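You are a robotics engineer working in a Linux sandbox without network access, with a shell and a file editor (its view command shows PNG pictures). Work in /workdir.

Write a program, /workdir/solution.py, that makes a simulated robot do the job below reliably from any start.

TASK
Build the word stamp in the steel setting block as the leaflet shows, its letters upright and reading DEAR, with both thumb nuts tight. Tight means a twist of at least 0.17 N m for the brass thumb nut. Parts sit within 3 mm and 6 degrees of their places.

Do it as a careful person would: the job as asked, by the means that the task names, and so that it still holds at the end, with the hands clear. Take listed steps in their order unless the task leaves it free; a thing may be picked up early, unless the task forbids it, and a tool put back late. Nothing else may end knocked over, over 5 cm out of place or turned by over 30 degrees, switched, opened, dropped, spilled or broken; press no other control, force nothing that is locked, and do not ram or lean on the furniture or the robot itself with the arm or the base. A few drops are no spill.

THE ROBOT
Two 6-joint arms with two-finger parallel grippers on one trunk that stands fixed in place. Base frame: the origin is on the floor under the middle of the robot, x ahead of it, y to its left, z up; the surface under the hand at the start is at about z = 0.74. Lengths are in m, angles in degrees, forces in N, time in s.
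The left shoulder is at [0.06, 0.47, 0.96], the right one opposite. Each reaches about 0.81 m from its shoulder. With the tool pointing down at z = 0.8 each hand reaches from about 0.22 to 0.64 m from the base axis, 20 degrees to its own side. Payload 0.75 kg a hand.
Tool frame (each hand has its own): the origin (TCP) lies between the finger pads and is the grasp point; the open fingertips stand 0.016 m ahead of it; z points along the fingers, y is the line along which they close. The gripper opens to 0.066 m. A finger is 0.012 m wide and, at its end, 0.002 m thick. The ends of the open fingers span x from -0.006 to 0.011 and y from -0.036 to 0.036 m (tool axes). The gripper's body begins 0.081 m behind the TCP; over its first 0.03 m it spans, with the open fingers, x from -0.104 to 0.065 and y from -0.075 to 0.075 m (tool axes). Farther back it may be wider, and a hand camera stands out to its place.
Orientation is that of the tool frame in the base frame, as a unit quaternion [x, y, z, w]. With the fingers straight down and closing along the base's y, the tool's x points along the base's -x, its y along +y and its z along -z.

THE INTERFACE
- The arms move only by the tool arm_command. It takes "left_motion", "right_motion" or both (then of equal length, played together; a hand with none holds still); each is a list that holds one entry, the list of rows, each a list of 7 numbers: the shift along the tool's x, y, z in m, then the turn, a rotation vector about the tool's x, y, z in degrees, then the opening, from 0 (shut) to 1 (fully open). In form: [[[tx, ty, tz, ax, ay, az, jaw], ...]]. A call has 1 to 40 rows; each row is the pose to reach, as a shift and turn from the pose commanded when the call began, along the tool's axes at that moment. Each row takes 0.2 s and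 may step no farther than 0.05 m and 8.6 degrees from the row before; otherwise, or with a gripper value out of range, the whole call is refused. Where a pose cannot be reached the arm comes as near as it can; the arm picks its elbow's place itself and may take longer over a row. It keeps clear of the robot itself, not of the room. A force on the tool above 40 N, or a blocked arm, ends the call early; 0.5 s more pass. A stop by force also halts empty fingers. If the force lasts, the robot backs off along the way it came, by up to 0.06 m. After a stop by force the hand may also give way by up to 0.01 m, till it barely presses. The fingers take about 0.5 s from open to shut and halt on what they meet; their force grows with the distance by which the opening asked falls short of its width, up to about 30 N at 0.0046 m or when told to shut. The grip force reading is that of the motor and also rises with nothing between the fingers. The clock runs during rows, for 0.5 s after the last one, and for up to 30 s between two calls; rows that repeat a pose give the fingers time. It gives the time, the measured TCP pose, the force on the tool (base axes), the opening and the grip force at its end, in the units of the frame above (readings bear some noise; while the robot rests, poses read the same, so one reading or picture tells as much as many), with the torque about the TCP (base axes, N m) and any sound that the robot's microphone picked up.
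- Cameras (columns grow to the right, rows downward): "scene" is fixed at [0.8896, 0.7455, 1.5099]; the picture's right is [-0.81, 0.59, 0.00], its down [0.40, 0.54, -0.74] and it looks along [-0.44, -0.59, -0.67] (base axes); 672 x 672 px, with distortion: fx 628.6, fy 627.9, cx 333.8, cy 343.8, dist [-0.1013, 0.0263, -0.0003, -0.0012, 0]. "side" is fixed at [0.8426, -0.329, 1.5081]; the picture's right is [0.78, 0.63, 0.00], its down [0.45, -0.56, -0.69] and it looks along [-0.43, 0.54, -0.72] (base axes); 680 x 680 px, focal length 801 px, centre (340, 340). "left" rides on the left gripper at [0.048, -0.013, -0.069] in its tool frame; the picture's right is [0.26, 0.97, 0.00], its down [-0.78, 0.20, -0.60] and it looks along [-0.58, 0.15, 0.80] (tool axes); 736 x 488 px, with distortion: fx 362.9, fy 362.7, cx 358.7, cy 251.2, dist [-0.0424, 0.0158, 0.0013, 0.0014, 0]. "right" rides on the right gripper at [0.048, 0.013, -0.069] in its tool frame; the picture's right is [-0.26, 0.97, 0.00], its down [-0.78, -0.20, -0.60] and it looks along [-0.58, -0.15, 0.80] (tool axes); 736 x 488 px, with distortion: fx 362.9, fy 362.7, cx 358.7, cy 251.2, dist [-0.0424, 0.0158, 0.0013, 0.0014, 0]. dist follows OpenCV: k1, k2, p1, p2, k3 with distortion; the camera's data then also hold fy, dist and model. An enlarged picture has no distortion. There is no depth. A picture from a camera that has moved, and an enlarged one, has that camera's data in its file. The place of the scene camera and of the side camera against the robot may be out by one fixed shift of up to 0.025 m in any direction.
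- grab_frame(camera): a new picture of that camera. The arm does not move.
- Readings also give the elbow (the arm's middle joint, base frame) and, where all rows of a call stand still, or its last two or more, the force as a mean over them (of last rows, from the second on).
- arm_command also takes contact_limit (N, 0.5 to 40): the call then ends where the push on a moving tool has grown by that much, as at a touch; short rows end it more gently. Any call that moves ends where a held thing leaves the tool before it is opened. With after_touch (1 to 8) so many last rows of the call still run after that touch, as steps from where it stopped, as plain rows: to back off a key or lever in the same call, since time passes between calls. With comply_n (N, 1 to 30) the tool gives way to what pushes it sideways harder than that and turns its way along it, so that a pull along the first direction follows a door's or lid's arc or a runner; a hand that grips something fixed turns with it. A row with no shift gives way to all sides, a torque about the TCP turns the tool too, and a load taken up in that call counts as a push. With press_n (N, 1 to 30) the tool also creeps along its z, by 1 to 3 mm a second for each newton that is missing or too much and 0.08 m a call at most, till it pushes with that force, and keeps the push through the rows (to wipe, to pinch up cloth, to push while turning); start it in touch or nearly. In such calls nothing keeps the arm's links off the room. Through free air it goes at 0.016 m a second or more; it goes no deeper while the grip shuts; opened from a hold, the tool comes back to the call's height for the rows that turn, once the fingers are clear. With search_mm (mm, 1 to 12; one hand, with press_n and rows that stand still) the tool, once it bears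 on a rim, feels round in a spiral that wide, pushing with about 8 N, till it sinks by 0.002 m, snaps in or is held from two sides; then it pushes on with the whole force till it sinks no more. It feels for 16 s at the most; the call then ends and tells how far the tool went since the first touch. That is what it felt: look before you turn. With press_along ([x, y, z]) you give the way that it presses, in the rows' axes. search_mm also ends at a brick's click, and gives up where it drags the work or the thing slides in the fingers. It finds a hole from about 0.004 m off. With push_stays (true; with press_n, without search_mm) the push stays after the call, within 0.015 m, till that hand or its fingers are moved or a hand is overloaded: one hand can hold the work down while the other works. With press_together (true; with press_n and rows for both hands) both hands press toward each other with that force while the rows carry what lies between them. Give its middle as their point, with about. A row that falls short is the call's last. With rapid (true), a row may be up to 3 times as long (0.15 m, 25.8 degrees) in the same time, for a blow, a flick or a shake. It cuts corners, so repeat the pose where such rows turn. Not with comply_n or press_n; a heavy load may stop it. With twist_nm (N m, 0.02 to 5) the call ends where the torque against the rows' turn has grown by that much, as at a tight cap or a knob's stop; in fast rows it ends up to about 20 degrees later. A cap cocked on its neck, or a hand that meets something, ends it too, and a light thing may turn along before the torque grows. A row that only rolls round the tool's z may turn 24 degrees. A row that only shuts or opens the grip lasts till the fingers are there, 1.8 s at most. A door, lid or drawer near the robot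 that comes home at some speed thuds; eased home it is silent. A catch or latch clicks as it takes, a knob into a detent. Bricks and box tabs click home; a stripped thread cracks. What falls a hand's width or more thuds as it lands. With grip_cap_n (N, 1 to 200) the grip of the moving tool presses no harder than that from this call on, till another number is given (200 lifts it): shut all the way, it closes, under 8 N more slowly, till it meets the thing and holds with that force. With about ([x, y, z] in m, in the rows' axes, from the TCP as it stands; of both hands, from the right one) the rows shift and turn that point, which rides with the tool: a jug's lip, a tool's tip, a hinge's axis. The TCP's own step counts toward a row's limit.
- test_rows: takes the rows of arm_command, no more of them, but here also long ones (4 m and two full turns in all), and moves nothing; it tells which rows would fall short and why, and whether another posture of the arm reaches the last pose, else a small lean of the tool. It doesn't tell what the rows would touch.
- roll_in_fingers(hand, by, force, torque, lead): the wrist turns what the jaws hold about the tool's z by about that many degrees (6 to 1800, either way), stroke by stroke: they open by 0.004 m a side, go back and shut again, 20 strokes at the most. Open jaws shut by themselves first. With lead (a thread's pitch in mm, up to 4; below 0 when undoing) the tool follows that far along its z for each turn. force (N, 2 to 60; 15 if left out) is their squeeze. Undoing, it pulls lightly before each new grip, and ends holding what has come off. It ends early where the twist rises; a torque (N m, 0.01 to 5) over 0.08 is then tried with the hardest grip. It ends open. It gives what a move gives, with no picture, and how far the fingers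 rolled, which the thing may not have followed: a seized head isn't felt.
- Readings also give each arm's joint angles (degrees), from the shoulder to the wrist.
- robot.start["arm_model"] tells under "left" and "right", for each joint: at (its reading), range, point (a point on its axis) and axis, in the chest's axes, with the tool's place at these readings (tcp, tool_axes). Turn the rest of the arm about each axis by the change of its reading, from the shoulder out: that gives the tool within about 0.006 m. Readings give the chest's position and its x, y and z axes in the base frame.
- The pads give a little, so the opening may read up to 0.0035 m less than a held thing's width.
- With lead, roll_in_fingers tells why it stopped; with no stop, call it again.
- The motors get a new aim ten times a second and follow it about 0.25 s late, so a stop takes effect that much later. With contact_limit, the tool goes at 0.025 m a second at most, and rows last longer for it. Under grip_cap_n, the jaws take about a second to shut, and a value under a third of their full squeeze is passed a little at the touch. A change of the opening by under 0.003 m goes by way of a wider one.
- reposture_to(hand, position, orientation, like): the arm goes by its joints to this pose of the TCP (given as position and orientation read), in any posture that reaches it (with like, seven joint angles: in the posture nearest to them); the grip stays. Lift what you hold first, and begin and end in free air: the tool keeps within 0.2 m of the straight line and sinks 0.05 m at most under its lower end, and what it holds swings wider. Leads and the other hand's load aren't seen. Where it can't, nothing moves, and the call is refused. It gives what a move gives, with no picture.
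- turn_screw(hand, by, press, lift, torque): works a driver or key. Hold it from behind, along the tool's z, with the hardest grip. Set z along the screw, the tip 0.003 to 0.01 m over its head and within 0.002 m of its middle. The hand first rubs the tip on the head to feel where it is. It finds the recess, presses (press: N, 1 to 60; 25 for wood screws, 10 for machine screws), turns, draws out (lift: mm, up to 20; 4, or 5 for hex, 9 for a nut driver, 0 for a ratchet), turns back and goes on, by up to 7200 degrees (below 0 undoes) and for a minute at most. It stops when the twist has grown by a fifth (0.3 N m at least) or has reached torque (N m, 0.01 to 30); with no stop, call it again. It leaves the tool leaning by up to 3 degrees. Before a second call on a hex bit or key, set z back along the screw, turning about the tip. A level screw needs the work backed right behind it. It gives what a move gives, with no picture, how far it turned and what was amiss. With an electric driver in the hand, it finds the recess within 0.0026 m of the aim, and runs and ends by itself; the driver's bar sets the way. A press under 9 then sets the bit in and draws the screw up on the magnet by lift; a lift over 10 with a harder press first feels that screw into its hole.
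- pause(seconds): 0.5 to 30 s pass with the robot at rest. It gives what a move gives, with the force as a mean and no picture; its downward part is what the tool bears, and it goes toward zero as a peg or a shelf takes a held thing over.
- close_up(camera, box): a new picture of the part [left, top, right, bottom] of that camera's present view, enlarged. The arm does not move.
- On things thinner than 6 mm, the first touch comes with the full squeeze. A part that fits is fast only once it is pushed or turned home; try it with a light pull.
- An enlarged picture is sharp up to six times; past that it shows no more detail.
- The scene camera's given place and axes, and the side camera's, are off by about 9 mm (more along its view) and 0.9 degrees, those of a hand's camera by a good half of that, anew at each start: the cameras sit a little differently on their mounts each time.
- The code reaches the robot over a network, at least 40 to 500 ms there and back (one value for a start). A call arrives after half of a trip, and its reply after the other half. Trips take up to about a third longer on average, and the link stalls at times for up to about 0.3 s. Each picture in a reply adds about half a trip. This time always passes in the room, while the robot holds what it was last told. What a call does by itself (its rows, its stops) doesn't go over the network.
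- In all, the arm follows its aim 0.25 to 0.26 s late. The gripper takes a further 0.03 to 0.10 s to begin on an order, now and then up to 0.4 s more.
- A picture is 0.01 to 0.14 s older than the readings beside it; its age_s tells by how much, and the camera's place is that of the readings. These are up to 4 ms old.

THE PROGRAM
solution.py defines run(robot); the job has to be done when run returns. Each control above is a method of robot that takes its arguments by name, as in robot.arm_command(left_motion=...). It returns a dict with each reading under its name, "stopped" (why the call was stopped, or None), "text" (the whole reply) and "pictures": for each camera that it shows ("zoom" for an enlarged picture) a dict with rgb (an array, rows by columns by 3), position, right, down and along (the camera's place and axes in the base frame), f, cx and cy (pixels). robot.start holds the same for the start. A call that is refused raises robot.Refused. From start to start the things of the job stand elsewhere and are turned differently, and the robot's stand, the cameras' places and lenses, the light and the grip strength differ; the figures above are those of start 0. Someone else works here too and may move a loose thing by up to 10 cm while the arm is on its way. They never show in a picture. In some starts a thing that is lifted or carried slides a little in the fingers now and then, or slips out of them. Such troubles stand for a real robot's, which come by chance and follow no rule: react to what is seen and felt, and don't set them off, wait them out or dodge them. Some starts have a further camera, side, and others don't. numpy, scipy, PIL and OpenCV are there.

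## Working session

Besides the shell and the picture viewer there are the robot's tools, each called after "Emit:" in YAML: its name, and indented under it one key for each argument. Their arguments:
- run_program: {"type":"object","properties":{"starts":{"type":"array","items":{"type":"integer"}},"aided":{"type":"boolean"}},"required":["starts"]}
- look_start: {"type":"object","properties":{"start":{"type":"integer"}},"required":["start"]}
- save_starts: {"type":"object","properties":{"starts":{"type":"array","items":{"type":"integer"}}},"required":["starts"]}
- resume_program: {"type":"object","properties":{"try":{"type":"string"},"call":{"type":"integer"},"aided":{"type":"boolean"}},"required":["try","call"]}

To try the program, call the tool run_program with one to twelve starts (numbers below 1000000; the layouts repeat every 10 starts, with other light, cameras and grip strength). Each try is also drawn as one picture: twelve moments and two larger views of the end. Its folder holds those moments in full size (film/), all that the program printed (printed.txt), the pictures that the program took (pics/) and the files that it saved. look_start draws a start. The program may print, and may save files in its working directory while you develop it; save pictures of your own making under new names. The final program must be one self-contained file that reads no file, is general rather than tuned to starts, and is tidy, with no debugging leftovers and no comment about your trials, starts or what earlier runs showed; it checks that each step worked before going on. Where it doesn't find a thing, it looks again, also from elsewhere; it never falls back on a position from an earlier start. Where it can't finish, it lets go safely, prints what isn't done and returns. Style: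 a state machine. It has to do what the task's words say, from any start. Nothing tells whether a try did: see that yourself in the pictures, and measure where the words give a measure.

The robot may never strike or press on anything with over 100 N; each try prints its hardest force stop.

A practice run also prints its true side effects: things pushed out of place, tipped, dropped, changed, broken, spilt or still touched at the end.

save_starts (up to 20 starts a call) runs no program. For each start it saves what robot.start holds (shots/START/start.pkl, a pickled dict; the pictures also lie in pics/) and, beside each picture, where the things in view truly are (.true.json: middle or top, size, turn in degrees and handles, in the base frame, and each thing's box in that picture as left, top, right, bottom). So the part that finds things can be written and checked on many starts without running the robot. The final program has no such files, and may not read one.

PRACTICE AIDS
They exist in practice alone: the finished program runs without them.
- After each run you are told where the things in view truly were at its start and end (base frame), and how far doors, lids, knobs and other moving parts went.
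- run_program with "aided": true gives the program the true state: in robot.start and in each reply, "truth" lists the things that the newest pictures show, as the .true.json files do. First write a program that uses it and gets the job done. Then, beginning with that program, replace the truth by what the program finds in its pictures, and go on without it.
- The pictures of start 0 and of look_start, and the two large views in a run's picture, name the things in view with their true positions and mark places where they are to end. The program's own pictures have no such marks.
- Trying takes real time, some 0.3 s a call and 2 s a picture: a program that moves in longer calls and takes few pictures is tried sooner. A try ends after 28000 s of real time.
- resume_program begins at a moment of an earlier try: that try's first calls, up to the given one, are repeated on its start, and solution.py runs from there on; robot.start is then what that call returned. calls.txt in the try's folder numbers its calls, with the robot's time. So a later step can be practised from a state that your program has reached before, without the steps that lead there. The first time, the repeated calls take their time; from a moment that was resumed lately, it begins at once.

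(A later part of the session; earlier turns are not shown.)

```bash
cd /workdir && cat src/c_kin.py src/d_parts.py src/e_belief.py
```

```text
# ---------------------------------------------------------------- kinematics

SIDES = {'left': 1, 'right': -1}
UPPER_ARM, FOREARM, HAND = (0.05967, 0.3), 0.3, 0.1997
STRETCH = np.hypot(*UPPER_ARM) + FOREARM
LIMITS = np.array([(-175, 175), (-104, 70), (2, 178), (-175, 175), (-105, 126), (-175, 175)], float)


def shoulder_of(sign):
    return np.array([0.06, 0.47 * sign, 0.96])


def links(sign, q):
    """The frames of shoulder, elbow, wrist and tool at joint angles q."""
    shoulder = pose(None, shoulder_of(sign)) @ turn('z', -sign * q[0]) @ turn('y', q[1])
    elbow = shoulder @ shift(UPPER_ARM[0], 0, UPPER_ARM[1]) @ turn('y', q[2] - 90)
    wrist = elbow @ shift(FOREARM) @ turn('x', -sign * q[3]) @ turn('y', q[4])
    return shoulder, elbow, wrist, wrist @ shift(HAND) @ turn('x', -sign * q[5]) @ turn('y', 90)


def tool_at(sign, q):
    return links(sign, q)[3]


def joints_for(sign, tool):
    """The joint angles for a tool pose with the elbow up; a wrist out of reach is drawn in."""
    to_wrist = tool[:3, 3] - HAND * tool[:3, 2] - shoulder_of(sign)
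    upper, bend = np.hypot(*UPPER_ARM), np.arctan2(*UPPER_ARM)
    far = min(np.linalg.norm(to_wrist), STRETCH)
    at_shoulder = np.arccos(np.clip((upper ** 2 + far ** 2 - FOREARM ** 2) / (2 * upper * far), -1, 1))
    at_elbow = np.arccos(np.clip((far ** 2 - upper ** 2 - FOREARM ** 2) / (2 * upper * FOREARM), -1, 1))
    q = np.degrees([-sign * np.arctan2(to_wrist[1], to_wrist[0]),
                    np.arctan2(np.hypot(*to_wrist[:2]), to_wrist[2]) - at_shoulder - bend, at_elbow + bend])
    m = inv(turn('z', -sign * q[0]) @ turn('y', q[1] + q[2] - 90)) @ tool @ turn('y', -90)
    return np.r_[q, np.degrees([-sign * np.arctan2(m[1, 0], -m[2, 0]), np.arccos(np.clip(m[0, 0], -1, 1)),
                                -sign * np.arctan2(m[0, 1], m[0, 2])])]


def jacobian(sign, q):
    """The tool's shift (m) and turn (rad), in base axes, for one radian of each joint."""
    shoulder, elbow, wrist, tool = links(sign, q)
    axes = np.array([-sign * UP, shoulder[:3, 1], elbow[:3, 1], -sign * elbow[:3, 0], wrist[:3, 1], -sign * wrist[:3, 0]])
    points = np.array([f[:3, 3] for f in (shoulder, shoulder, elbow, elbow, wrist, wrist)])
    return np.vstack([np.cross(axes, tool[:3, 3] - points).T, axes.T])


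def hanging(at, yaw):
    """The tool pointing down at this place; at yaw 0 its camera looks along the base's x."""
    return pose(None, at) @ turn('z', yaw) @ turn('y', 180)


# ---------------------------------------------------------------- the parts (mm)

WORD = 'DEAR'
PITCH, STUD_X = 21.5, 54.0
POCKET_FLOOR, FRAME_TOP, STUD_TIP = 10.0, 13.9, 50.0
LETTER_NECK, LETTER_TOP, PLATE_TOP, NUT_TOP = 17.0, 31.0, 9.7, 14.0
LETTER_SEAT = FRAME_TOP - LETTER_NECK
PLATE_SEAT = LETTER_SEAT + LETTER_TOP
NUT_SEAT = PLATE_SEAT + PLATE_TOP
NUT_WIDTH, THREAD_PITCH, THREAD_LENGTH = 25.0, 1.0, 6.0
FINGERTIP = 16.0
FOOT_BAR = [(-6.7, -10.1), (6.7, -10.1), (6.7, -8.55), (-6.7, -8.55)]
GLYPHS = {
    'D': [[(-5.3, 7.8), (-5.3, -5.2), (0.8, -5.2), (2.6, -4.8), (4.2, -3.9), (5.9, -1.7), (6.4, 0.6), (6.2, 3.4),
           (5.0, 5.7), (3.8, 6.8), (1.9, 7.5), (-0.6, 7.8)],
          [(-2.6, 5.8), (-0.1, 5.8), (2.3, 5.0), (3.4, 3.7), (3.8, 1.3), (3.4, -1.0), (1.5, -2.9), (-0.7, -3.2),
           (-2.6, -3.2)]],
    'E': [[(-4.9, 7.8), (-4.9, -5.2), (5.9, -5.2), (5.9, -3.2), (-2.2, -3.2), (-2.2, 0.4), (4.9, 0.4), (4.9, 2.4),
           (-2.2, 2.4), (-2.2, 5.8), (5.5, 5.8), (5.5, 7.8)]],
    'A': [[(-1.5, 7.7), (-6.3, -5.3), (-3.6, -5.3), (-2.4, -2.0), (2.6, -2.0), (3.8, -5.3), (6.5, -5.3), (1.7, 7.7)],
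          [(0.1, 5.7), (2.0, 0.0), (-1.8, 0.0)]],
    'R': [[(-5.7, 7.7), (-5.7, -5.3), (-3.0, -5.3), (-3.0, -0.4), (0.3, -0.4), (3.4, -5.3), (6.3, -5.3), (2.9, 0.1),
           (4.9, 1.3), (5.7, 2.7), (5.7, 4.6), (5.0, 6.2), (4.0, 7.0), (2.0, 7.7)],
          [(-3.0, 5.6), (1.9, 5.5), (2.9, 4.5), (2.9, 2.9), (1.7, 1.8), (-3.0, 1.8)]],
}


class Look:
    """How to find one sort of part.

    face: the height of its top face; spots: points on that face; paint(colours, which): whether the
    colours at those spots that show suit it; period: the turn after which it looks the same; grain
    (mm) and yaw_step: how finely to scan; faintest: the least answer of a scan that is followed up.
    """

    def __init__(self, shape, face, spots, paint, period, grain, yaw_step, faintest):
        self.yaws, self.surest = np.arange(0, period, yaw_step), 0.5
        self.shape, self.face, self.paint = shape, face, paint
        self.spots = np.array([(x, y, face) for x, y in spots]) * MM
        self.period, self.grain, self.yaw_step, self.faintest = period, grain, yaw_step, faintest
        self.corners = np.vstack([solid.points for solid in shape.solids])
        self.size = np.ptp(self.corners[:, :2], axis=0).max()


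def grey(colours, _):
    return np.median(np.ptp(colours, axis=1) / (colours.max(axis=1) + 25)) < 0.3


def red(colours, _):
    r, g, b = colours.T + 5
    return np.mean((r > 1.3 * g) & (g - b < 0.15 * (r - b))) > 0.6


def brass(colours, _):
    r, g, b = colours.T + 5
    return np.mean((g - b > 0.55 * (r - b)) & (g < 1.12 * r) & (b < 0.92 * g)) > 0.6


def wall(axis, length, top, bevel, *faces):
    """A wall along axis between two faces (place, inward), whose inward faces are bevelled at the top."""
    section = [(at - inward * back, z) for at, inward in faces for back, z in ((0, 0), (0, top - 1.3), (bevel, top))]
    return hull([(end, across, z) if axis == 'x' else (across, end, z)
                 for across, z in section for end in (-length / 2, length / 2)])


def block_look():
    lines = (rectangle(160, 62, 16) + rectangle(160, 62, 2.7) + uprights(160, 62, 2.7, 16) + rectangle(133.8, 41.4, 16)
             + rectangle(130.8, 38.8, POCKET_FLOOR) + rectangle(86, 22.8, POCKET_FLOOR))
    solids = [box(-80, 80, -31, 31, 0, POCKET_FLOOR)]
    for end in (-1, 1):
        solids += [wall('x', 160, 16, 1.3, (31 * end, 0), (19.4 * end, -end)),
                   wall('y', 62, 16, 1.5, (80 * end, 0), (65.4 * end, -end))]
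    spots = itertools.product(range(-70, 71, 14), (-26, 26))
    return Look(Shape(lines, solids=solids), 16, spots, grey, 180, 2.5, 3, 0.13)


def frame_look():
    lines = rectangle(130, 38, FRAME_TOP) + rectangle(130, 38, 0) + uprights(130, 38, 0, FRAME_TOP)
    for slot in range(4):
        lines += rectangle(16.9, 18.7, FRAME_TOP - 1.3, (slot - 1.5) * PITCH)
    studs = (-STUD_X, STUD_X)
    solids = [wall('y', 38, FRAME_TOP, 0.9, (x - 2.3, -1), (x + 2.3, 1)) for x in (-PITCH, 0, PITCH)]
    for end in (-1, 1):
        solids += [wall('x', 130, FRAME_TOP, 0.9, (19 * end, 0), (9.35 * end, -end)),
                   wall('y', 38, FRAME_TOP, 0.9, (65 * end, 0), (40.7 * end, -end)),
                   drum(STUD_X * end, (0, 3), (45, 3), (STUD_TIP, 1.2))]
    shape = Shape(lines, rods=[(x, 3, 16, 44) for x in studs], solids=solids)
    return Look(shape, FRAME_TOP, itertools.product(range(-60, 61, 12), (-15, 15)), grey, 180, 2.0, 3, 0.13)


def letter_look(letter):
    lines = (rectangle(19.6, 24, LETTER_TOP) + rectangle(20, 24, LETTER_NECK) + uprights(20, 24, LETTER_NECK, 30)
             + rectangle(16, 17.8, 2.3) + uprights(16, 17.8, 2.3, LETTER_NECK))
    strokes = GLYPHS[letter] + [FOOT_BAR]
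    for stroke in strokes:
        lines += outline(stroke, LETTER_TOP)
    spots = list(itertools.product(np.arange(-8, 8.1, 1), np.arange(-10.3, 10, 1)))
    inked = np.array([sum(cv2.pointPolygonTest(np.float32(s), p, False) > 0 for s in strokes) % 2 for p in spots])

    def printed(colours, which):
        light = colours.mean(axis=1)
        return light.std() > 8 and inked[which].std() > 0 and np.corrcoef(light, inked[which])[0, 1] < -0.72

    solids = [box(-10, 10, -12, 12, LETTER_NECK, LETTER_TOP), box(-8, 8, -8.9, 8.9, 0, LETTER_NECK)]
    return Look(Shape(lines, solids=solids), LETTER_TOP, spots, printed, 360, 1.0, 12, 0.15)


def handle_look():
    lines = rectangle(130, 28, PLATE_TOP) + rectangle(130, 28, 0) + uprights(130, 28, 0, PLATE_TOP)
    knob = drum(0, *[(43.8 + 13.2 * np.sin(a), 13.2 * np.cos(a)) for a in np.radians([-70, -35, 0, 35, 70])])
    shape = Shape(lines, rings=[(x, PLATE_TOP, 3.3) for x in (-STUD_X, STUD_X)], balls=[(43.8, 13.2)],
                  solids=[box(-65, 65, -14, 14, 0, PLATE_TOP), drum(0, (0, 10), (35, 8)), knob])
    return Look(shape, PLATE_TOP, itertools.product(range(-60, 61, 12), (-10, 10)), red, 180, 2.0, 3, 0.13)


def nut_look():
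    shape = Shape(rings=[(0, NUT_TOP, 11.95), (0, NUT_TOP, 3.35), (0, 4, 12.4)], rods=[(0, 12.5, 5, 13)],
                  solids=[drum(0, (4, 12.3), (NUT_TOP, 12.0))])
    spots = [(r * np.cos(a), r * np.sin(a)) for r in (6, 9.5) for a in np.radians(np.arange(0, 360, 30))]
    return Look(shape, NUT_TOP, spots, brass, 1, 1.0, 1, 0.2)


def leaflet_look():
    ends = (-200, 200)
    lines = rectangle(400, 194, 4) + [((x, -97, 4), (x, 54.6, 265)) for x in ends]
    board = hull([(x, y + back, z) for x in ends for y, z in ((-97, 4), (54.6, 265)) for back in (0, 2)])
    props = hull([(x, y, z) for x in (-135, 135) for y, z in ((-94, 4), (85, 4), (25, 205))])
    spots = itertools.product((-190, -175, -160, 160, 175, 190), range(-80, 90, 20))
    look = Look(Shape(lines, solids=[board, props, box(-200, 200, -97, 97, 0, 4)]), 4, spots, grey, 360, 4, 3, 0.05)
    look.yaws, look.surest = np.arange(-120, -59, 3), 0.75
    return look


def fingers_shape(opening):
    """The two fingers in the tool frame at this opening (m)."""
    lines, solids = [], []
    for sign in (-1, 1):
        def at(x, y, z):
            return x, sign * (opening / MM / 2 - 0.15 + y), z

        front, outer, back = at(9, 0, 16), at(9, 1.7, 16), at(-0.9, 0, 16)
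        lines += [(front, outer), (front, back), (outer, at(17.5, 18.1, -24)), (back, at(-14.5, 3.7, -24))]
        waist = [at(x, y, -34) for x in (19.6, -18) for y in (4.6, 22.3)]
        root = [at(x, y, z) for x in (29, -27) for y in (6, 27) for z in (-47, -62)]
        solids += [hull([front, outer, back, at(-0.9, 1.7, 16)] + waist), hull(waist + root)]
    return Shape(lines, solids=solids)


class Hold:
    """A way to grip a part: the fingertips reach deep mm past the point at, with this turn and lean.

    That point lies aside mm along the tool's x, where the pads are. Only a final hold will do for
    putting the part into its seat.
    """

    def __init__(self, at, deep, yaw, lean, width, cost=0.0, final=True, aside=1.2):
        self.tool = (shift(*np.multiply(at, MM)) @ turn('z', yaw) @ turn('y', 180 + lean)
                     @ shift(-aside * MM, 0, (deep - FINGERTIP) * MM))
        self.width, self.cost, self.final = width * MM, cost, final


class Part:
    """A thing of the job. mouth: how far (mm) over its seat it first meets what it goes into."""

    def __init__(self, name, look, holds=(), mouth=0.0):
        self.name, self.look, self.holds, self.mouth = name, look, holds, mouth * MM
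        self.bulk, self.berth = look.shape.solids, 0.0

    def __repr__(self):
        return self.name


def make_parts():
    """The block, the frame, the handle, the letters in their order, the two nuts and the leaflet."""
    leans = (0, -10, 10, -20, 20, -30, 30, -40, 40)
    block = Part('setting block', block_look())
    frame = Part('frame', frame_look(),
                 [Hold((x, 0, 10), 3.5, yaw, lean, 38, abs(x) / 25)
                  for x in (0, -20, 20) for yaw in (0, 180) for lean in leans], mouth=16 - POCKET_FLOOR)
    handle = Part('handle', handle_look(),
                  [Hold((x, 0, 6), 3.5, yaw, lean, 28) for x, yaw in ((-18, 0), (18, 180)) for lean in leans],
                  mouth=STUD_TIP - PLATE_SEAT)
    letter_holds = [Hold((0, 0, 24), 4.5, yaw, lean, 20 if yaw % 180 else 24, final=not yaw % 180, aside=3.2)
                    for yaw in (0, 90, 180, 270) for lean in leans]
    letters = [Part('letter ' + letter, letter_look(letter), letter_holds, mouth=FRAME_TOP - LETTER_SEAT)
               for letter in WORD]
    # The first lean brings the wrist's middle over the stud, so that screwing moves the wrist's joints alone.
    nut, nut_holds = nut_look(), [Hold((0, 0, 10), 2.0, yaw, lean, NUT_WIDTH, final=abs(lean) < 1, aside=3.5)
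                                  for yaw in range(0, 360, 30) for lean in (-0.94, -12, 12, -22, 22, -32, 32)]
    nuts = [Part(name + ' nut', nut, nut_holds, mouth=STUD_TIP - NUT_SEAT) for name in ('first', 'second')]
    leaflet = Part('leaflet', leaflet_look())
    leaflet.bulk = [hull([(x, y, z) for x in (-200, 200) for y, z in ((-99, 0), (97, 0), (97, 4), (55, 266))])]
    leaflet.berth = 4 * MM
    return [block, frame, handle] + letters + nuts + [leaflet]


# ---------------------------------------------------------------- what is known

TABLE_Z = 0.74
TABLE = 'table'
JOINT_DOUBT = np.array([0.7, 0.6, 0.6, 3.0, 3.0, 4.5])
STAND_DOUBT = spread((5, 5, 3), (0.35, 0.35, 0))
WANDER = spread(0.5, 0.12)
ON_TABLE, PERCHED = spread((40, 40, 0.1), (0.1, 0.1, 20)), spread((40, 40, 6), (8, 8, 20))


class Belief:
    """A Kalman filter over the arms' stands and joint offsets, the hand cameras' mounts and the parts' poses.

    Each arm also has a small pose error, its wander, that fades as the arm moves on. A part rests on
    the table, on another part or in a hand (named by its side), and its pose is kept relative to that.
    """

    def __init__(self, parts):
        keys = list(itertools.product(SIDES, ('stand', 'joints', 'mount', 'wander'))) + [TABLE] + list(parts)
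        self.slot = {key: slice(6 * i, 6 * i + 6) for i, key in enumerate(keys)}
        self.x = np.zeros(6 * len(keys))
        self.cov = np.zeros((len(self.x), len(self.x)))
        self.support, self.base, self.joints = {}, {}, {}
        self.reset(TABLE, spread((0, 0, 2), 0))
        for side in SIDES:
            self.reset((side, 'stand'), STAND_DOUBT)
            self.reset((side, 'joints'), np.diag(np.radians(JOINT_DOUBT) ** 2))
            self.reset((side, 'mount'), spread(5, 0.45))
            self.reset((side, 'wander'), WANDER)

    def copy(self):
        twin = copy.copy(self)
        for name in ('x', 'cov', 'support', 'base', 'joints'):
            setattr(twin, name, getattr(self, name).copy())
        return twin

    def reset(self, key, cov):
        slot = self.slot[key]
        self.x[slot] = self.cov[slot] = self.cov[:, slot] = 0
        self.cov[slot, slot] = cov

    def loosen(self, key, cov):
        self.cov[self.slot[key], self.slot[key]] += cov

    def seat(self, part, support, place, cov):
        """From now on the part rests on support, at place in its frame."""
        self.support[part], self.base[part] = support, place
        self.reset(part, cov)

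    def forget(self, part):
        self.support.pop(part, None)

    def knows(self, part):
        return part == TABLE or part in SIDES or (part in self.support and self.knows(self.support[part]))

    def stack(self, part):
        """The part and all that it rests on, from the table up."""
        return self.stack(self.support[part]) + [part] if part in self.support else []

    def nudge(self, part, place, cov):
        """The part has been moved to this pose in the base frame, give or take cov."""
        self.base[part] = inv(self.place(self.support[part])) @ place @ inv(pose_of(self.x[self.slot[part]]))
        self.loosen(part, cov)

    def arm_at(self, side, q):
        """Takes note of an arm's joint readings."""
        if side in self.joints:
            way = step_of(inv(tool_at(SIDES[side], self.joints[side])) @ tool_at(SIDES[side], q))
            kept = np.exp(-(np.linalg.norm(way[:3]) + 0.1 * np.linalg.norm(way[3:])) / 0.15)
            slot = self.slot[side, 'wander']
            self.x[slot] *= kept
            self.cov[slot] *= kept
            self.cov[:, slot] *= kept
            self.cov[slot, slot] += WANDER * (1 - kept ** 2)
        self.joints[side] = q

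    def stand(self, side):
        shoulder = shift(*shoulder_of(SIDES[side]))
        return shoulder @ pose_of(self.x[self.slot[side, 'stand']]) @ inv(shoulder)

    def tool(self, side, q):
        """Where the tool truly is at joint readings q."""
        tool = self.stand(side) @ tool_at(SIDES[side], q + np.degrees(self.x[self.slot[side, 'joints']]))
        wander = self.x[self.slot[side, 'wander']]
        return pose(rotation(wander[3:]) @ tool[:3, :3], tool[:3, 3] + wander[:3])

    def readings_for(self, side, tool):
        """The joint readings at which the tool truly has this pose."""
        wander = self.x[self.slot[side, 'wander']]
        plain = inv(self.stand(side)) @ pose(rotation(-wander[3:]) @ tool[:3, :3], tool[:3, 3] - wander[:3])
        return joints_for(SIDES[side], plain) - np.degrees(self.x[self.slot[side, 'joints']])

    def locate(self, key):
        """The pose in the base frame of a hand, a camera, the table or a part, and its rates by the state."""
        if key in SIDES:
            place = self.tool(key, self.joints[key])
            rates, carry = np.zeros((6, len(self.x))), adjoint(shift(*place[:3, 3]))
            true_q = self.joints[key] + np.degrees(self.x[self.slot[key, 'joints']])
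            rates[:, self.slot[key, 'stand']] = adjoint(shift(*shoulder_of(SIDES[key])))
            rates[:, self.slot[key, 'joints']] = carry @ jacobian(SIDES[key], true_q)
            rates[:, self.slot[key, 'wander']] = carry
            return place, rates
        if key == TABLE:
            under, rates = shift(z=TABLE_Z), np.zeros((6, len(self.x)))
        else:
            under, rates = self.locate(self.support[key])
            under = under @ self.base[key]
        step = self.x[self.slot[key]]
        rates[:, self.slot[key]] = adjoint(under @ shift(*step[:3]))
        return under @ pose_of(step), rates

    def place(self, key):
        return self.locate(key)[0]

    def between(self, a, b):
        """The pose of b in the frame of a, and the rates of its small moves in its own frame."""
        (first, first_rates), (second, second_rates) = self.locate(a), self.locate(b)
        return inv(first) @ second, adjoint(inv(second)) @ (second_rates - first_rates)

    def expect(self, a, b):
        place, rates = self.between(a, b)
        return place, rates @ self.cov @ rates.T

    def learn(self, camera, key, sight, size):
        """Takes in a sight of a thing of this size; tells how surprising it was (chi squared)."""
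        eye = inv(sight.place)[:3, 3]
        floor = spread(0.1, np.degrees(0.2 * MM / size))
        floor[:3, :3] += np.outer(eye, eye) * (0.12 * MM / size) ** 2
        soften = np.linalg.inv(np.eye(6) + sight.info @ floor)
        info, pull = soften @ sight.info, soften @ sight.pull
        prior = self.x.copy()
        for _ in range(4):
            place, rates = self.between(camera, key)
            off = step_of(inv(sight.place) @ place) + rates @ (prior - self.x)
            cov = rates @ self.cov @ rates.T
            share = np.linalg.inv(np.eye(6) + info @ cov)
            ask = share @ (pull - info @ off)
            self.x = prior + self.cov @ rates.T @ ask
        gain = self.cov @ rates.T
        self.cov = self.cov - gain @ share @ info @ gain.T
        self.cov = (self.cov + self.cov.T) / 2
        return ask @ (cov + np.linalg.inv(info + np.eye(6))) @ ask
```

```bash
cd /workdir && cat src/f_eyes.py src/g_arm.py
```

```text
# ---------------------------------------------------------------- looking

ZONE = (0.22, 0.6), (-0.3, 0.42)
CELL = 2 * MM


def around(at, radius):
    return (at[0] - radius, at[0] + radius), (at[1] - radius, at[1] + radius)


class Eyes:
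    """Reads the hand cameras' pictures into the belief."""

    def __init__(self, parts, mounts):
        self.parts = parts
        self.belief = Belief(parts)
        for side, mount in mounts.items():
            self.belief.support[side, 'mount'], self.belief.base[side, 'mount'] = side, mount
        self.picture = self.side = self.camera = self.fingers = None
        xs, ys = np.meshgrid(*(np.arange(low, high, CELL) for low, high in ZONE))
        self.cells = np.dstack([xs, ys, np.full(xs.shape, TABLE_Z)])
        self.bare = np.zeros(self.cells.shape[:2], bool)

    def show(self, side, picture, q, opening):
        """Makes this picture, taken at joint readings q, the one that is looked at."""
        self.picture, self.side, self.camera = picture, side, (side, 'mount')
        self.fingers = fingers_shape(opening)
        self.belief.arm_at(side, q)

    def screens(self, belief, but=()):
        """What may hide edges in the picture: the fingers and the known parts."""
        back = inv(belief.place(self.camera))
        bodies = [(self.fingers.solids, back @ belief.place(self.side), 0.8 * MM)]
        return bodies + [(part.look.shape.solids, back @ belief.place(part), 0.5 * MM)
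                         for part in self.parts if part not in but and belief.knows(part)]

    def riders(self, part):
        """The part and all that rests on it."""
        return [part] + [other for other in self.parts if part in self.belief.stack(other)[:-1]]

    def gauge_fingers(self):
        """Finds the empty fingers in the picture, which tells how the camera sits on the hand."""
        place, cov = self.belief.expect(self.camera, self.side)
        cov = cov + spread(0.3, 0.1)
        sight = Sight(self.picture, self.fingers, place, cov, hunt(self.picture, self.fingers, place, cov, []), [])
        if sight.score < 0.5:
            return False
        self.belief.learn(self.camera, self.side, sight, 0.05)
        return True

    def sight(self, belief, part, slack, pinned=False, least=0.3):
        """The part as seen near where the belief has it, give or take slack; None if it isn't there."""
        place, cov = belief.expect(self.camera, part)
        cov = cov + slack + spread(0.2, 0.2)
        cloud = cov
        if pinned:
            ray = unit(inv(place)[:3, 3])
            pin = np.diag([0, 0, 0, 0, 0, np.radians(part.look.yaw_step) ** -2])
            pin[:3, :3] = (np.eye(3) - np.outer(ray, ray)) / (1.2 * part.look.grain * MM) ** 2
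            cloud = np.linalg.inv(np.linalg.inv(cov) + pin)
        shape, others = part.look.shape, self.screens(belief, [part])
        sight = Sight(self.picture, shape, place, cov, hunt(self.picture, shape, place, cloud, others), others)
        if sight.score < part.look.surest or self.share(belief, part, sight.place) < least:
            return None
        if belief.support[part] in SIDES:
            return sight
        # A long part that has moved lengthwise still shows its long edges in their places, but no others.
        if sight.weakest < 0.62 * sight.score:
            return None
        plain = not pinned and (sight.score > 0.8 or not (slack.any() or belief.support[part] == TABLE))
        return sight if plain or self.painted(part.look, sight.place, others) else None

    def share(self, belief, part, place):
        """How much of a part shows at this pose in the picture, leaving aside what it carries."""
        edges = Edges(self.picture, part.look.shape, place, self.screens(belief, self.riders(part)), 1)
        return edges.count / max(edges.possible, 1)

    def painted(self, look, place, others):
        spots = apply(place, look.spots)
        pixels = self.picture.pixels(spots)
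        which = self.picture.inside(pixels) & unhidden(spots, others + [(look.shape.solids, place, -0.3 * MM)])
        return which.mean() > 0.15 and look.paint(self.picture.sample(pixels[which][None])[0], which)

    def agrees(self, part, sight):
        """Takes in a sight if it suits the belief; tells whether it did."""
        trial = self.belief.copy()
        suits = trial.learn(self.camera, part, sight, part.look.size) < 20
        if suits:
            self.belief = trial
        return suits

    def confirm(self, part, least=0.3):
        """Whether the part shows where it is believed to be, which sharpens the belief."""
        sight = self.sight(self.belief, part, spread(0, 0), least=least)
        return bool(sight) and self.agrees(part, sight)

    def track(self, part, slack, least=0.3):
        """Updates a part that may have moved by about slack; tells whether it was seen."""
        sight = self.sight(self.belief, part, slack, least=least)
        if not sight or self.agrees(part, sight):
            return bool(sight)
        if sight.weakest < 0.6 and self.belief.support[part] not in SIDES:
            return False
        self.belief.loosen(part, slack)
        self.belief.learn(self.camera, part, sight, part.look.size)
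        return True

    def in_view(self, part):
        """Whether most of the part would show in the picture, were it where it is believed to be."""
        return self.share(self.belief, part, self.belief.between(self.camera, part)[0]) > 0.7

    def doubt(self, part, side, tool):
        """How roughly (m) one picture from this tool pose would place a part that stands level."""
        back = inv(tool @ self.belief.between(side, (side, 'mount'))[0])
        bodies = [(self.fingers.solids, back @ tool, 2 * MM)]
        for other in self.parts:
            if other is not part and self.belief.knows(other):
                held = self.belief.support[other] == side
                place = tool @ self.belief.between(side, other)[0] if held else self.belief.place(other)
                bodies.append((other.look.shape.solids, back @ place, 2 * MM))
        place = back @ self.belief.place(part)
        edges = Edges(self.picture, part.look.shape, place, bodies, 1)
        if edges.count < 8:
            return np.inf
        rates = edges.rates(place)[0][:, [0, 1, 5]] / (1, 1, 0.06)
        return np.sqrt(np.trace(np.linalg.inv(rates.T @ rates + np.eye(3))))

    def find(self, part, bounds, tries=3, height=0.0, prior=ON_TABLE):
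        """Seeks a part at this height over the table, within bounds (x and y ranges); tells whether it was seen."""
        camera, table = self.belief.place(self.camera), self.belief.place(TABLE)
        others, found = self.screens(self.belief, self.riders(part)), []
        for guess in scan(self.picture, part.look, inv(camera) @ table @ shift(z=height), bounds, others, tries):
            trial = self.belief.copy()
            trial.seat(part, TABLE, inv(table) @ camera @ self.same_way(part, guess), prior)
            sight = not self.taken(trial, part) and self.sight(trial, part, spread(0, 0), pinned=True)
            if sight and sight.score > 0.62 and sight.weakest > 0.75 * (len(self.riders(part)) > 1):
                found.append((sight.weakest * self.share(trial, part, sight.place) ** 0.3, trial, sight))
        if not found:
            return False
        _, trial, sight = max(found, key=lambda each: each[0])
        if not (self.belief.support.get(part) == TABLE and self.agrees(part, sight)):
            trial.learn(self.camera, part, sight, part.look.size)
            self.belief = trial
        return True

    def find_at(self, part, support, place, prior):
        """Seeks a part near this place on a support; tells whether it was seen."""
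        trial = self.belief.copy()
        trial.seat(part, support, place, prior)
        sight = self.sight(trial, part, spread(0, 0), least=0.5)
        if sight and sight.score > 0.7 and self.painted(part.look, sight.place, self.screens(trial, [part])):
            trial.learn(self.camera, part, sight, part.look.size)
            self.belief = trial
        return self.belief is trial

    def taken(self, trial, part):
        """Whether another part is known to stand where the trial has this one."""
        core = apply(trial.place(part), (0, 0, 7 * MM))
        return any(solid.distance(apply(inv(trial.place(other)), core)) < 4 * MM
                   for other in self.parts if other not in self.riders(part) and trial.knows(other)
                   for solid in other.bulk)

    def same_way(self, part, place):
        """Of the poses in the picture at which a part looks as at place, the one nearest to its believed turn."""
        if not self.belief.knows(part):
            return place
        turned = yaw_of(inv(place) @ self.belief.between(self.camera, part)[0])
        return place @ turn('z', turned - wrap(turned, part.look.period))

    def map_table(self):
        """Notes which of the table's cells in view are bare: of even colour, or taken only by the job's parts."""
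        points = apply(inv(self.belief.place(self.camera)), self.cells)
        pixels, ranges = self.picture.pixels(points), np.linalg.norm(points, axis=2)
        seen = self.picture.inside(pixels, 6) & (points[..., 2] > 0.5 * ranges)
        fingers, *parts = [(solids, place, 5 * MM) for solids, place, _ in self.screens(self.belief, self.parts[-1:])]
        seen[seen] = unhidden(points[seen], [fingers])
        if seen.any():
            blur = 0.6 * CELL * self.picture.f[0] / np.median(ranges[seen])
            flat = self.picture.sample(pixels, cv2.GaussianBlur(self.picture.rgb, (0, 0), blur))
            light, dark = cv2.dilate(flat, None), cv2.erode(flat, None)
            even = (light - dark).max(axis=2) < 0.18 * (25 + light.max(axis=2))
            self.bare[seen] = even[seen] | ~unhidden(points[seen], parts)

    def at_cells(self, grid, points):
        """The values of a grid over the table's cells under these points."""
        columns, rows = np.rint((points[:, :2] - self.cells[0, 0, :2]) / CELL).astype(int).T
        return grid[rows.clip(0, len(grid) - 1), columns.clip(0, grid.shape[1] - 1)]


# ---------------------------------------------------------------- moving

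PLAY = np.array([0.12, 0.72, 0.33, 0.09, 0.1, 0.22])
SOFT = np.array([True, False, False, True, True, True])
FULL_OPENING = 0.066
ROLL_STIFFNESS = 0.107


class Trouble(Exception):
    """A step didn't work as it should."""


def held_up(sign, q):
    """The aim at which the joints, were they free of friction, would sag to q."""
    reach = np.linalg.norm((links(sign, q)[2][:3, 3] - shoulder_of(sign))[:2])
    return q - (0, 1.8 * reach, 0.45, 0, 0, 0)


def line(sign, start, end, step=0.02):
    """Joint angles along the straight way from start to end, with the wrist kept within its range."""
    a, b = tool_at(sign, start)[:3, 3], tool_at(sign, end)[:3, 3]
    count = int(max(np.linalg.norm(b - a) / step, np.abs(end - start).max() / (step * 400))) + 1
    shares = np.arange(1, count) / count
    return [joints_for(sign, pose(tool_at(sign, start + s * (end - start))[:3, :3], a + s * (b - a)))
            for s in shares] + [end]


class Arm:
    """One arm, led joint by joint so that its sag and the play of its friction are made up for."""

    def __init__(self, robot, side):
        self.robot, self.side, self.sign = robot, side, SIDES[side]
        self.jaw = FULL_OPENING
        self.read(robot.start)
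        self.lost_aim()
        self.mount = inv(self.tool) @ Picture(robot.start['pictures'][side]).given

    def read(self, reply):
        side = self.side
        self.reply = reply
        self.tool = pose(Rotation.from_quat(reply[side + '_orientation']).as_matrix(), reply[side + '_position'])
        self.q = joints_for(self.sign, self.tool)
        self.opening = reply[side + '_gripper_width']
        self.push = reply.get(side + '_mean force', reply[side + '_ft_force'])[2]
        self.torque = -np.dot(reply[side + '_wrist_torque'], self.tool[:3, 2])

    def call(self, control, **arguments):
        try:
            self.read(getattr(self.robot, control)(**arguments))
        except self.robot.Refused as refusal:
            raise Trouble(f'{control} was refused: {refusal}')
        return self.reply

    def rows(self, steps, **options):
        """Plays rows given as poses from the present aim; tells why they were stopped, if they were."""
        jaw = float(np.clip(self.jaw / FULL_OPENING, 0, 1))
        rows = [[*step[:3].tolist(), *np.degrees(step[3:]).tolist(), jaw] for step in steps]
        return self.call('arm_command', **{self.side + '_motion': [rows]}, **options)['stopped']

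    def anchor(self, q):
        """Goes to joint angles q through free air, after which the aim is known exactly."""
        aim = held_up(self.sign, q)
        tool = tool_at(self.sign, aim)
        self.call('reposture_to', hand=self.side, position=tool[:3, 3].tolist(),
                  orientation=Rotation.from_matrix(tool[:3, :3]).as_quat().tolist(),
                  like=np.insert(q, 2, 0.0).tolist())
        self.aim, self.bias, self.anchored, self.way = aim, np.zeros(6), True, np.sign(q - self.q)

    def lost_aim(self):
        """After the robot has moved its aim by itself, the arm has sagged as far under it as friction lets it."""
        self.way = np.array([0.0, 1.0, 1.0, 0.0, 0.0, 0.0])
        self.aim, self.bias, self.anchored = held_up(self.sign, self.q) + self.way * PLAY, np.zeros(6), False

    def visit(self, aims, **options):
        """Plays one row for each of these nearby aims; tells why it was stopped, if it was."""
        back = inv(tool_at(self.sign, self.aim))
        before, stopped = self.q, self.rows([step_of(back @ tool_at(self.sign, aim)) for aim in aims], **options)
        self.aim = aims[-1]
        self.way = np.where(np.abs(self.q - before) > 0.15, np.sign(self.q - before), self.way)
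        if stopped:
            self.lost_aim()
        return stopped

    def trim(self, change):
        """Turns the wrist's three joints a little. They stick in small moves, so they are shaken loose first."""
        wanted, aim = self.q[3:] + change, self.aim.copy()
        moved = np.abs(change) > (0.07, 0.07, 0.25)
        aim[3:] = np.where(moved, wanted, self.q[3:]) + self.bias[3:]
        shaken = aim - np.r_[0, 0, 0, 1.0 * moved]
        stopped = self.visit([shaken, shaken, aim, aim])
        self.bias[3:] += 0.5 * moved * np.clip(wanted - self.q[3:], -0.5, 0.5)
        return stopped

    def sink(self, drop, straight):
        """Lowers the aim by the shoulder alone, or straight down with the wrist's help."""
        rates, change = jacobian(self.sign, self.q), np.zeros(6)
        joints, axes = ([1, 3, 4], [0, 1, 2]) if straight else ([1], [2])
        change[joints] = np.degrees(np.linalg.solve(rates[axes][:, joints], -drop * UP[axes]))
        return self.visit([self.aim + change * share for share in (0.5, 1, 1, 1)])

    def seek(self, down):
        """Presses along down (tool axes) and feels round for the hole that the held part is to sink into."""
        self.rows([np.zeros(6)] * 5, press_n=6, search_mm=3, press_along=down.tolist())
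        self.lost_aim()

    def haul(self, q):
        """Leads the arm a short way to q against a sideways load, which the soft joints go on bearing."""
        aim = np.where(SOFT, self.aim + q - self.q, held_up(self.sign, q) + np.sign(q - self.q) * PLAY)
        return self.visit([(self.aim + aim) / 2, aim, aim])

    def relax(self):
        """Takes the aim back to where the arm is, so that it no longer pulls or presses."""
        return self.visit(list(np.linspace(self.aim, held_up(self.sign, self.q), 6)[1:]))

    def roll(self, path, **options):
        """Plays a path that mainly turns the last joint.

        That shakes all joints but the shoulder loose, so elbow and wrist make up for where it sticks.
        """
        rates, fix = jacobian(self.sign, self.q)[:3], np.zeros(6)
        fix[2:5] = np.linalg.solve(rates[:, 2:5], rates[:, 1] * np.clip(path[0][1] - self.q[1], -PLAY[1], PLAY[1]))
        return self.visit([held_up(self.sign, q) + fix for q in path[:1] + path + path[-1:]], **options)

    def twist(self):
        """How hard (N m) the hand turns clockwise, from how far its last joint lags."""
        return self.sign * (self.q[5] - self.aim[5]) * ROLL_STIFFNESS

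    def follow(self, path):
        """Leads the arm along a path of joint readings; tells why it was stopped, if it was."""
        aims, turning_point = [self.aim], self.q.copy()
        led = np.zeros(6, bool)
        for q in path:
            moved = np.abs(q - turning_point) > 0.03
            self.way = np.where(moved, np.sign(q - turning_point), self.way)
            turning_point = np.where(moved, q, turning_point)
            led |= moved
            aim = held_up(self.sign, q) + self.bias + self.way * PLAY
            aims += line(self.sign, aims[-1], np.where(led, aim, self.aim), 0.04)
        aims = [self.aim] + self.paced(aims) + [aims[-1]] * 2
        while len(aims) > 1:
            back = inv(tool_at(self.sign, aims[0]))
            steps = [step_of(back @ tool_at(self.sign, aim)) for aim in aims[1:41]]
            count = next((i for i, step in enumerate(steps) if np.linalg.norm(step[3:]) > 2.8), len(steps))
            stopped = self.rows(steps[:count])
            aims = aims[count:]
            self.aim = aims[0]
            if stopped:
                self.lost_aim()
                return stopped
        miss = path[-1] - self.q
        if np.abs(miss).max() > 5:
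            self.lost_aim()
            return 'it fell short'
        self.bias += 0.4 * led * np.clip(miss, -1, 1)
        return None

    def paced(self, aims):
        """The aims as rows of an even pace that starts and ends gently."""
        tools = [tool_at(self.sign, aim) for aim in aims]
        steps = [step_of(inv(a) @ b) for a, b in zip(tools, tools[1:])]
        costs = [max(np.linalg.norm(s[:3]) / 0.035, np.degrees(np.linalg.norm(s[3:])) / 7.5) + 1e-6 for s in steps]
        marks = np.r_[0, np.cumsum(costs)]
        times = np.linspace(0, 1, int(1.3 * marks[-1] + 1.5 * np.sqrt(marks[-1])) + 2)[1:]
        along = marks[-1] * (0.5 * times + 0.5 * times ** 2 * (3 - 2 * times))
        return list(np.array([np.interp(along, marks, joint) for joint in np.array(aims).T]).T)

    def grip(self, opening, force=200):
        self.jaw = min(opening, FULL_OPENING)
        self.rows([np.zeros(6)] * 3, grip_cap_n=force)

    def picture(self):
        picture = Picture(self.robot.grab_frame(camera=self.side)['pictures'][self.side])
        self.tool = picture.given @ inv(self.mount)
        self.q = joints_for(self.sign, self.tool)
        return picture
```

```bash
cd /workdir && cat src/h_plan.py
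```

```text
# ---------------------------------------------------------------- planning

REACH, STUD_REACH, EASY_REACH, STEADY_REACH = 0.6, 0.596, 0.585, 0.568
CLUTTER_Z = TABLE_Z + 0.04
FAR_X, FAR_Z = 0.585, 0.935
TRUNK_X, TRUNK_Z = 0.185, 0.85
PICK_GAP, LEAVE_GAP, STROKE_GAP = 6 * MM, 3 * MM, 4 * MM
RELAY_COST = 1.5
LONGEST_DRAW = 0.04


def skin(solid, spacing):
    """Points all over the surface of a convex body."""
    points = []
    for a, b, c in solid.points[ConvexHull(solid.points).simplices]:
        count = int(np.linalg.norm([b - a, c - b, a - c], axis=1).max() / spacing) + 1
        points += [a + ((b - a) * i + (c - a) * j) / count for i in range(count + 1) for j in range(count + 1 - i)]
    points = np.array(points)
    return np.vstack([solid.points, points[np.unique(np.round(points / spacing), axis=0, return_index=True)[1]]])


FINGERS = np.vstack([skin(solid, spacing * MM) for solid, spacing in zip(fingers_shape(MM).solids, (5, 9, 5, 9))])
BULK = np.vstack([skin(solid, 16 * MM) for solid in (
    box(-34, 28, -75, 75, -111, -81), box(-27, 29, -55, 55, -81, -62), box(-115, -34, -28, 28, -150, -90),
    box(28, 72, -40, 40, -111, -58), drum(0, (-240, 40), (-111, 40)))])


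def at_trunk(points):
    return np.any((points[:, 0] < TRUNK_X) & (points[:, 2] < TRUNK_Z))


class Move:
    """One piece of handling: a part, the hand and its hold, and the place on a support where it is to go."""

    def __init__(self, part, side, hold, support, place):
        self.part, self.side, self.hold, self.support, self.place = part, side, hold, support, place


class Room:
    """Tells where a hand may be, among the known things other than the ones left out."""

    def __init__(self, belief, parts, but=()):
        self.belief, self.bodies = belief, []
        for part in parts:
            if part not in but and belief.knows(part):
                back = inv(belief.place(part))
                self.bodies += [(solid, back, part.berth) for solid in part.bulk]

    def gap(self, points):
        """How far the points keep from the things; more than 0.03 m counts as far."""
        least, middle = 1.0, points.mean(axis=0)
        radius = np.linalg.norm(points - middle, axis=1).max() + 0.03
        for solid, back, berth in self.bodies:
            if solid.distance(apply(back, middle)) < radius:
                local = apply(back, points)
                near = np.all((local > solid.low - 0.03) & (local < solid.high + 0.03), axis=1)
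                if near.any():
                    least = min(least, solid.distance(local[near]).min() - berth)
        return least

    def stretch(self, side, tool):
        """How far the wrist is from the shoulder at this tool pose."""
        return np.linalg.norm(apply(tool, (0, 0, -HAND)) - apply(self.belief.stand(side), shoulder_of(SIDES[side])))

    def arm_cost(self, side, tool):
        """How awkward this tool pose is for the arm and the body of the hand; inf where it can't be."""
        far, bulk = self.stretch(side, tool), apply(tool, BULK)
        if far > REACH or bulk[:, 2].min() < CLUTTER_Z - 0.012 or at_trunk(bulk):
            return np.inf
        q = self.belief.readings_for(side, tool)
        if np.any(q < LIMITS[:, 0] + 6) or np.any(q > LIMITS[:, 1] - 6) or q[4] < 15:
            return np.inf
        _, elbow, wrist, _ = links(SIDES[side], q)
        gap = min(self.gap(bulk), self.gap(np.linspace(elbow[:3, 3], wrist[:3, 3], 12) - 0.04 * UP))
        if gap < 4 * MM:
            return np.inf
        beyond = max(0.0, bulk[bulk[:, 2] < FAR_Z, 0].max(initial=0) - FAR_X)
        return (100 * max(0.0, far - EASY_REACH) + 80 * max(0.0, 0.016 - gap) + (150 * beyond) ** 2
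                + angle_between(tool[:3, 2], -UP) ** 2 / 800)

    def finger_gap(self, tool, opening):
        points = FINGERS.copy()
        points[:, 1] += np.sign(points[:, 1]) * opening / 2
        return self.gap(apply(tool, points))

    def cost(self, side, at, hold, gap):
        """How awkward it is to have a hold on a part at this pose, with the fingers gap away from it."""
        tool = at @ hold.tool
        cost = self.arm_cost(side, tool)
        if cost == np.inf:
            return cost
        free = self.finger_gap(shift(z=2.5 * MM) @ tool, min(hold.width + 2 * gap, FULL_OPENING))
        return np.inf if free < 0 else cost + 200 * max(0.0, 3 * MM - free)

    def passes(self, side, path, opening, load):
        """Whether the hand and its load (points in the tool frame) get along a path of joint readings."""
        for q in path:
            tool = self.belief.tool(side, q)
            bulk = apply(tool, BULK)
            if self.gap(bulk) < 4 * MM or self.finger_gap(tool, opening) < 8 * MM:
                return False
            if np.any((bulk[:, 0] > FAR_X + 0.015) & (bulk[:, 2] < FAR_Z)) or at_trunk(bulk):
                return False
            if len(load) and self.gap(apply(tool, load)) < 8 * MM:
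                return False
        return True

    def sector(self, side, nut, hold):
        """The last joint's angles at which a clockwise stroke through this hold on a nut may begin and end."""
        middle, ends = self.belief.readings_for(side, nut @ hold.tool)[5], []
        for way in (SIDES[side], -SIDES[side]):
            angles = np.arange(middle, 163 * way, 10 * way)
            tools = rolled(self.belief, side, nut, hold, angles[1:])
            ends.append(middle + 10 * way * len(list(itertools.takewhile(lambda tool: self.arm_cost(side, tool) < 4, tools))))
        return ends


def rolled(belief, side, nut, hold, angles):
    """The tool poses of a hold on a nut that is turned till the last joint reads these angles."""
    middle = belief.readings_for(side, nut @ hold.tool)[5]
    return [nut @ turn('z', SIDES[side] * (angle - middle)) @ hold.tool for angle in angles]


def cheapest(options):
    """Of options (cost, ...) the possible ones, the cheapest first."""
    return sorted((option for option in options if option[0] < np.inf), key=lambda option: option[0])


def cheapest_at(room, options, at, gap):
    """The cheapest of options (cost, side, hold) once the part stands at this pose."""
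    best = np.inf, None, None
    for cost, side, hold in options[:40]:
        if cost < best[0]:
            best = min(best, (cost + room.cost(side, at, hold, gap), side, hold), key=lambda option: option[0])
    return best


def holds_on(room, part):
    """The ways (cost, side, hold) to take a part where it stands, the cheapest first."""
    place = room.belief.place(part)
    return cheapest((hold.cost + room.cost(side, place, hold, PICK_GAP), side, hold)
                    for side, hold in itertools.product(SIDES, part.holds))


def plan_move(room, part, picks, support, seats, spots):
    """The next move that brings a part to one of its seats on support, or to a spot from where it can go on."""
    under = room.belief.place(support)
    ends = {(side, hold): min(((room.cost(side, under @ seat, hold, LEAVE_GAP), seat) for seat in seats),
                              key=lambda option: option[0])
            for side, hold in itertools.product(SIDES, part.holds) if hold.final}
    best, move = np.inf, None
    for cost, side, hold in picks:
        if hold.final and cost + ends[side, hold][0] < best:
            best, move = cost + ends[side, hold][0], Move(part, side, hold, support, ends[side, hold][1])
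    lasts = cheapest((hold.cost + cost, side, hold) for (side, hold), (cost, _) in ends.items())
    if not picks or not lasts:
        return None
    for spot in spots:
        if RELAY_COST + picks[0][0] + lasts[0][0] > best - 0.05:
            break
        cost, side, hold = cheapest_at(room, picks, spot, LEAVE_GAP)
        if RELAY_COST + cost + lasts[0][0] < best:
            cost += RELAY_COST + cheapest_at(room, lasts, spot, PICK_GAP)[0]
            if cost < best:
                best, move = cost, Move(part, side, hold, TABLE, inv(room.belief.place(TABLE)) @ spot)
    return move


def plan_screwing(room, nut, frame, seat):
    """The hand and hold that give the longest strokes on a nut that is on its stud."""
    place, options = room.belief.place(frame) @ seat, []
    for side, hold in itertools.product(SIDES, nut.holds):
        cost = room.cost(side, place, hold, PICK_GAP) if hold.final else np.inf
        if cost < 4:
            options.append((cost + 300 / (np.ptp(room.sector(side, place, hold)) + 10), side, hold))
    return next((Move(nut, side, hold, frame, seat) for _, side, hold in cheapest(options)), None)


def stud_stretch(room, block):
    """With the block at this pose, how far the nearer arm has to stretch for the farther stud."""
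    top = (POCKET_FLOOR + NUT_SEAT + FINGERTIP + NUT_TOP / 2) * MM
    tools = [hanging(apply(block, (end * STUD_X * MM, 0, top)), 0) for end in (-1, 1)]
    return max(min(room.stretch(side, tool) for side in SIDES) for tool in tools)


def plan_draw(eyes, room, block):
    """A short shift over the bare table that brings the block's studs to where an arm is steady, or None."""
    place, options = room.belief.place(block), []
    limit = min(STUD_REACH, stud_stretch(room, place) - 8 * MM)
    rim = apply(place, [np.add(a, share * np.subtract(b, a)) * MM
                        for a, b in rectangle(160, 62, 8) for share in np.linspace(0, 1, 20)])
    for yaw, length in itertools.product(np.radians(np.arange(90, 271, 7.5)), np.arange(0.012, 0.12, 0.004)):
        heading = np.array([np.cos(yaw), np.sin(yaw), 0])
        far = stud_stretch(room, shift(*length * heading) @ place)
        if far < limit:
            swept = np.vstack([rim + heading * way for way in np.linspace(4 * MM, length + 4 * MM, 8)])
            cost = length + 3 * max(0.0, far - STEADY_REACH) + 10 * max(0.0, length - LONGEST_DRAW)
            options.append((cost + 0.2 * np.mean(~eyes.at_cells(eyes.bare, swept)), length * heading, swept))
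    return next((way for _, way, swept in cheapest(options) if room.gap(swept) > 3 * MM), None)


def free_spots(eyes, room, part):
    """Poses on the bare table, in reach of both hands where possible, at which the part has room."""
    space = cv2.distanceTransform(np.pad(eyes.bare, 1).astype(np.uint8), cv2.DIST_L2, 5)[1:-1, 1:-1] * CELL
    length, width = np.ptp(part.look.corners[:, :2], axis=0)
    spine = np.linspace(-1, 1, 7)[:, None] * (max(length - width, 0) / 2, 0, 0)
    xs, ys = np.meshgrid(np.arange(0.28, 0.5, 0.02), np.arange(-0.12, 0.3, 0.02))
    places = sorted(zip(xs.ravel(), ys.ravel()), key=lambda at: np.hypot(at[0] - 0.33, at[1]))
    table, taken = room.belief.place(TABLE)[2, 3], []
    for x, y in places:
        if len(taken) >= 12 or any(np.hypot(x - a, y - b) < 0.03 for a, b in taken):
            continue
        for yaw in np.arange(0, max(part.look.period, 90), 30):
            spot = shift(x, y, table) @ turn('z', yaw)
            if (eyes.at_cells(space, apply(spot, spine)).min() > width / 2 + 0.012
                    and room.gap(apply(spot, np.vstack([part.look.corners, spine]))) > 0.015):
                taken += [(x, y)] * ((x, y) not in taken)
                yield spot
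```

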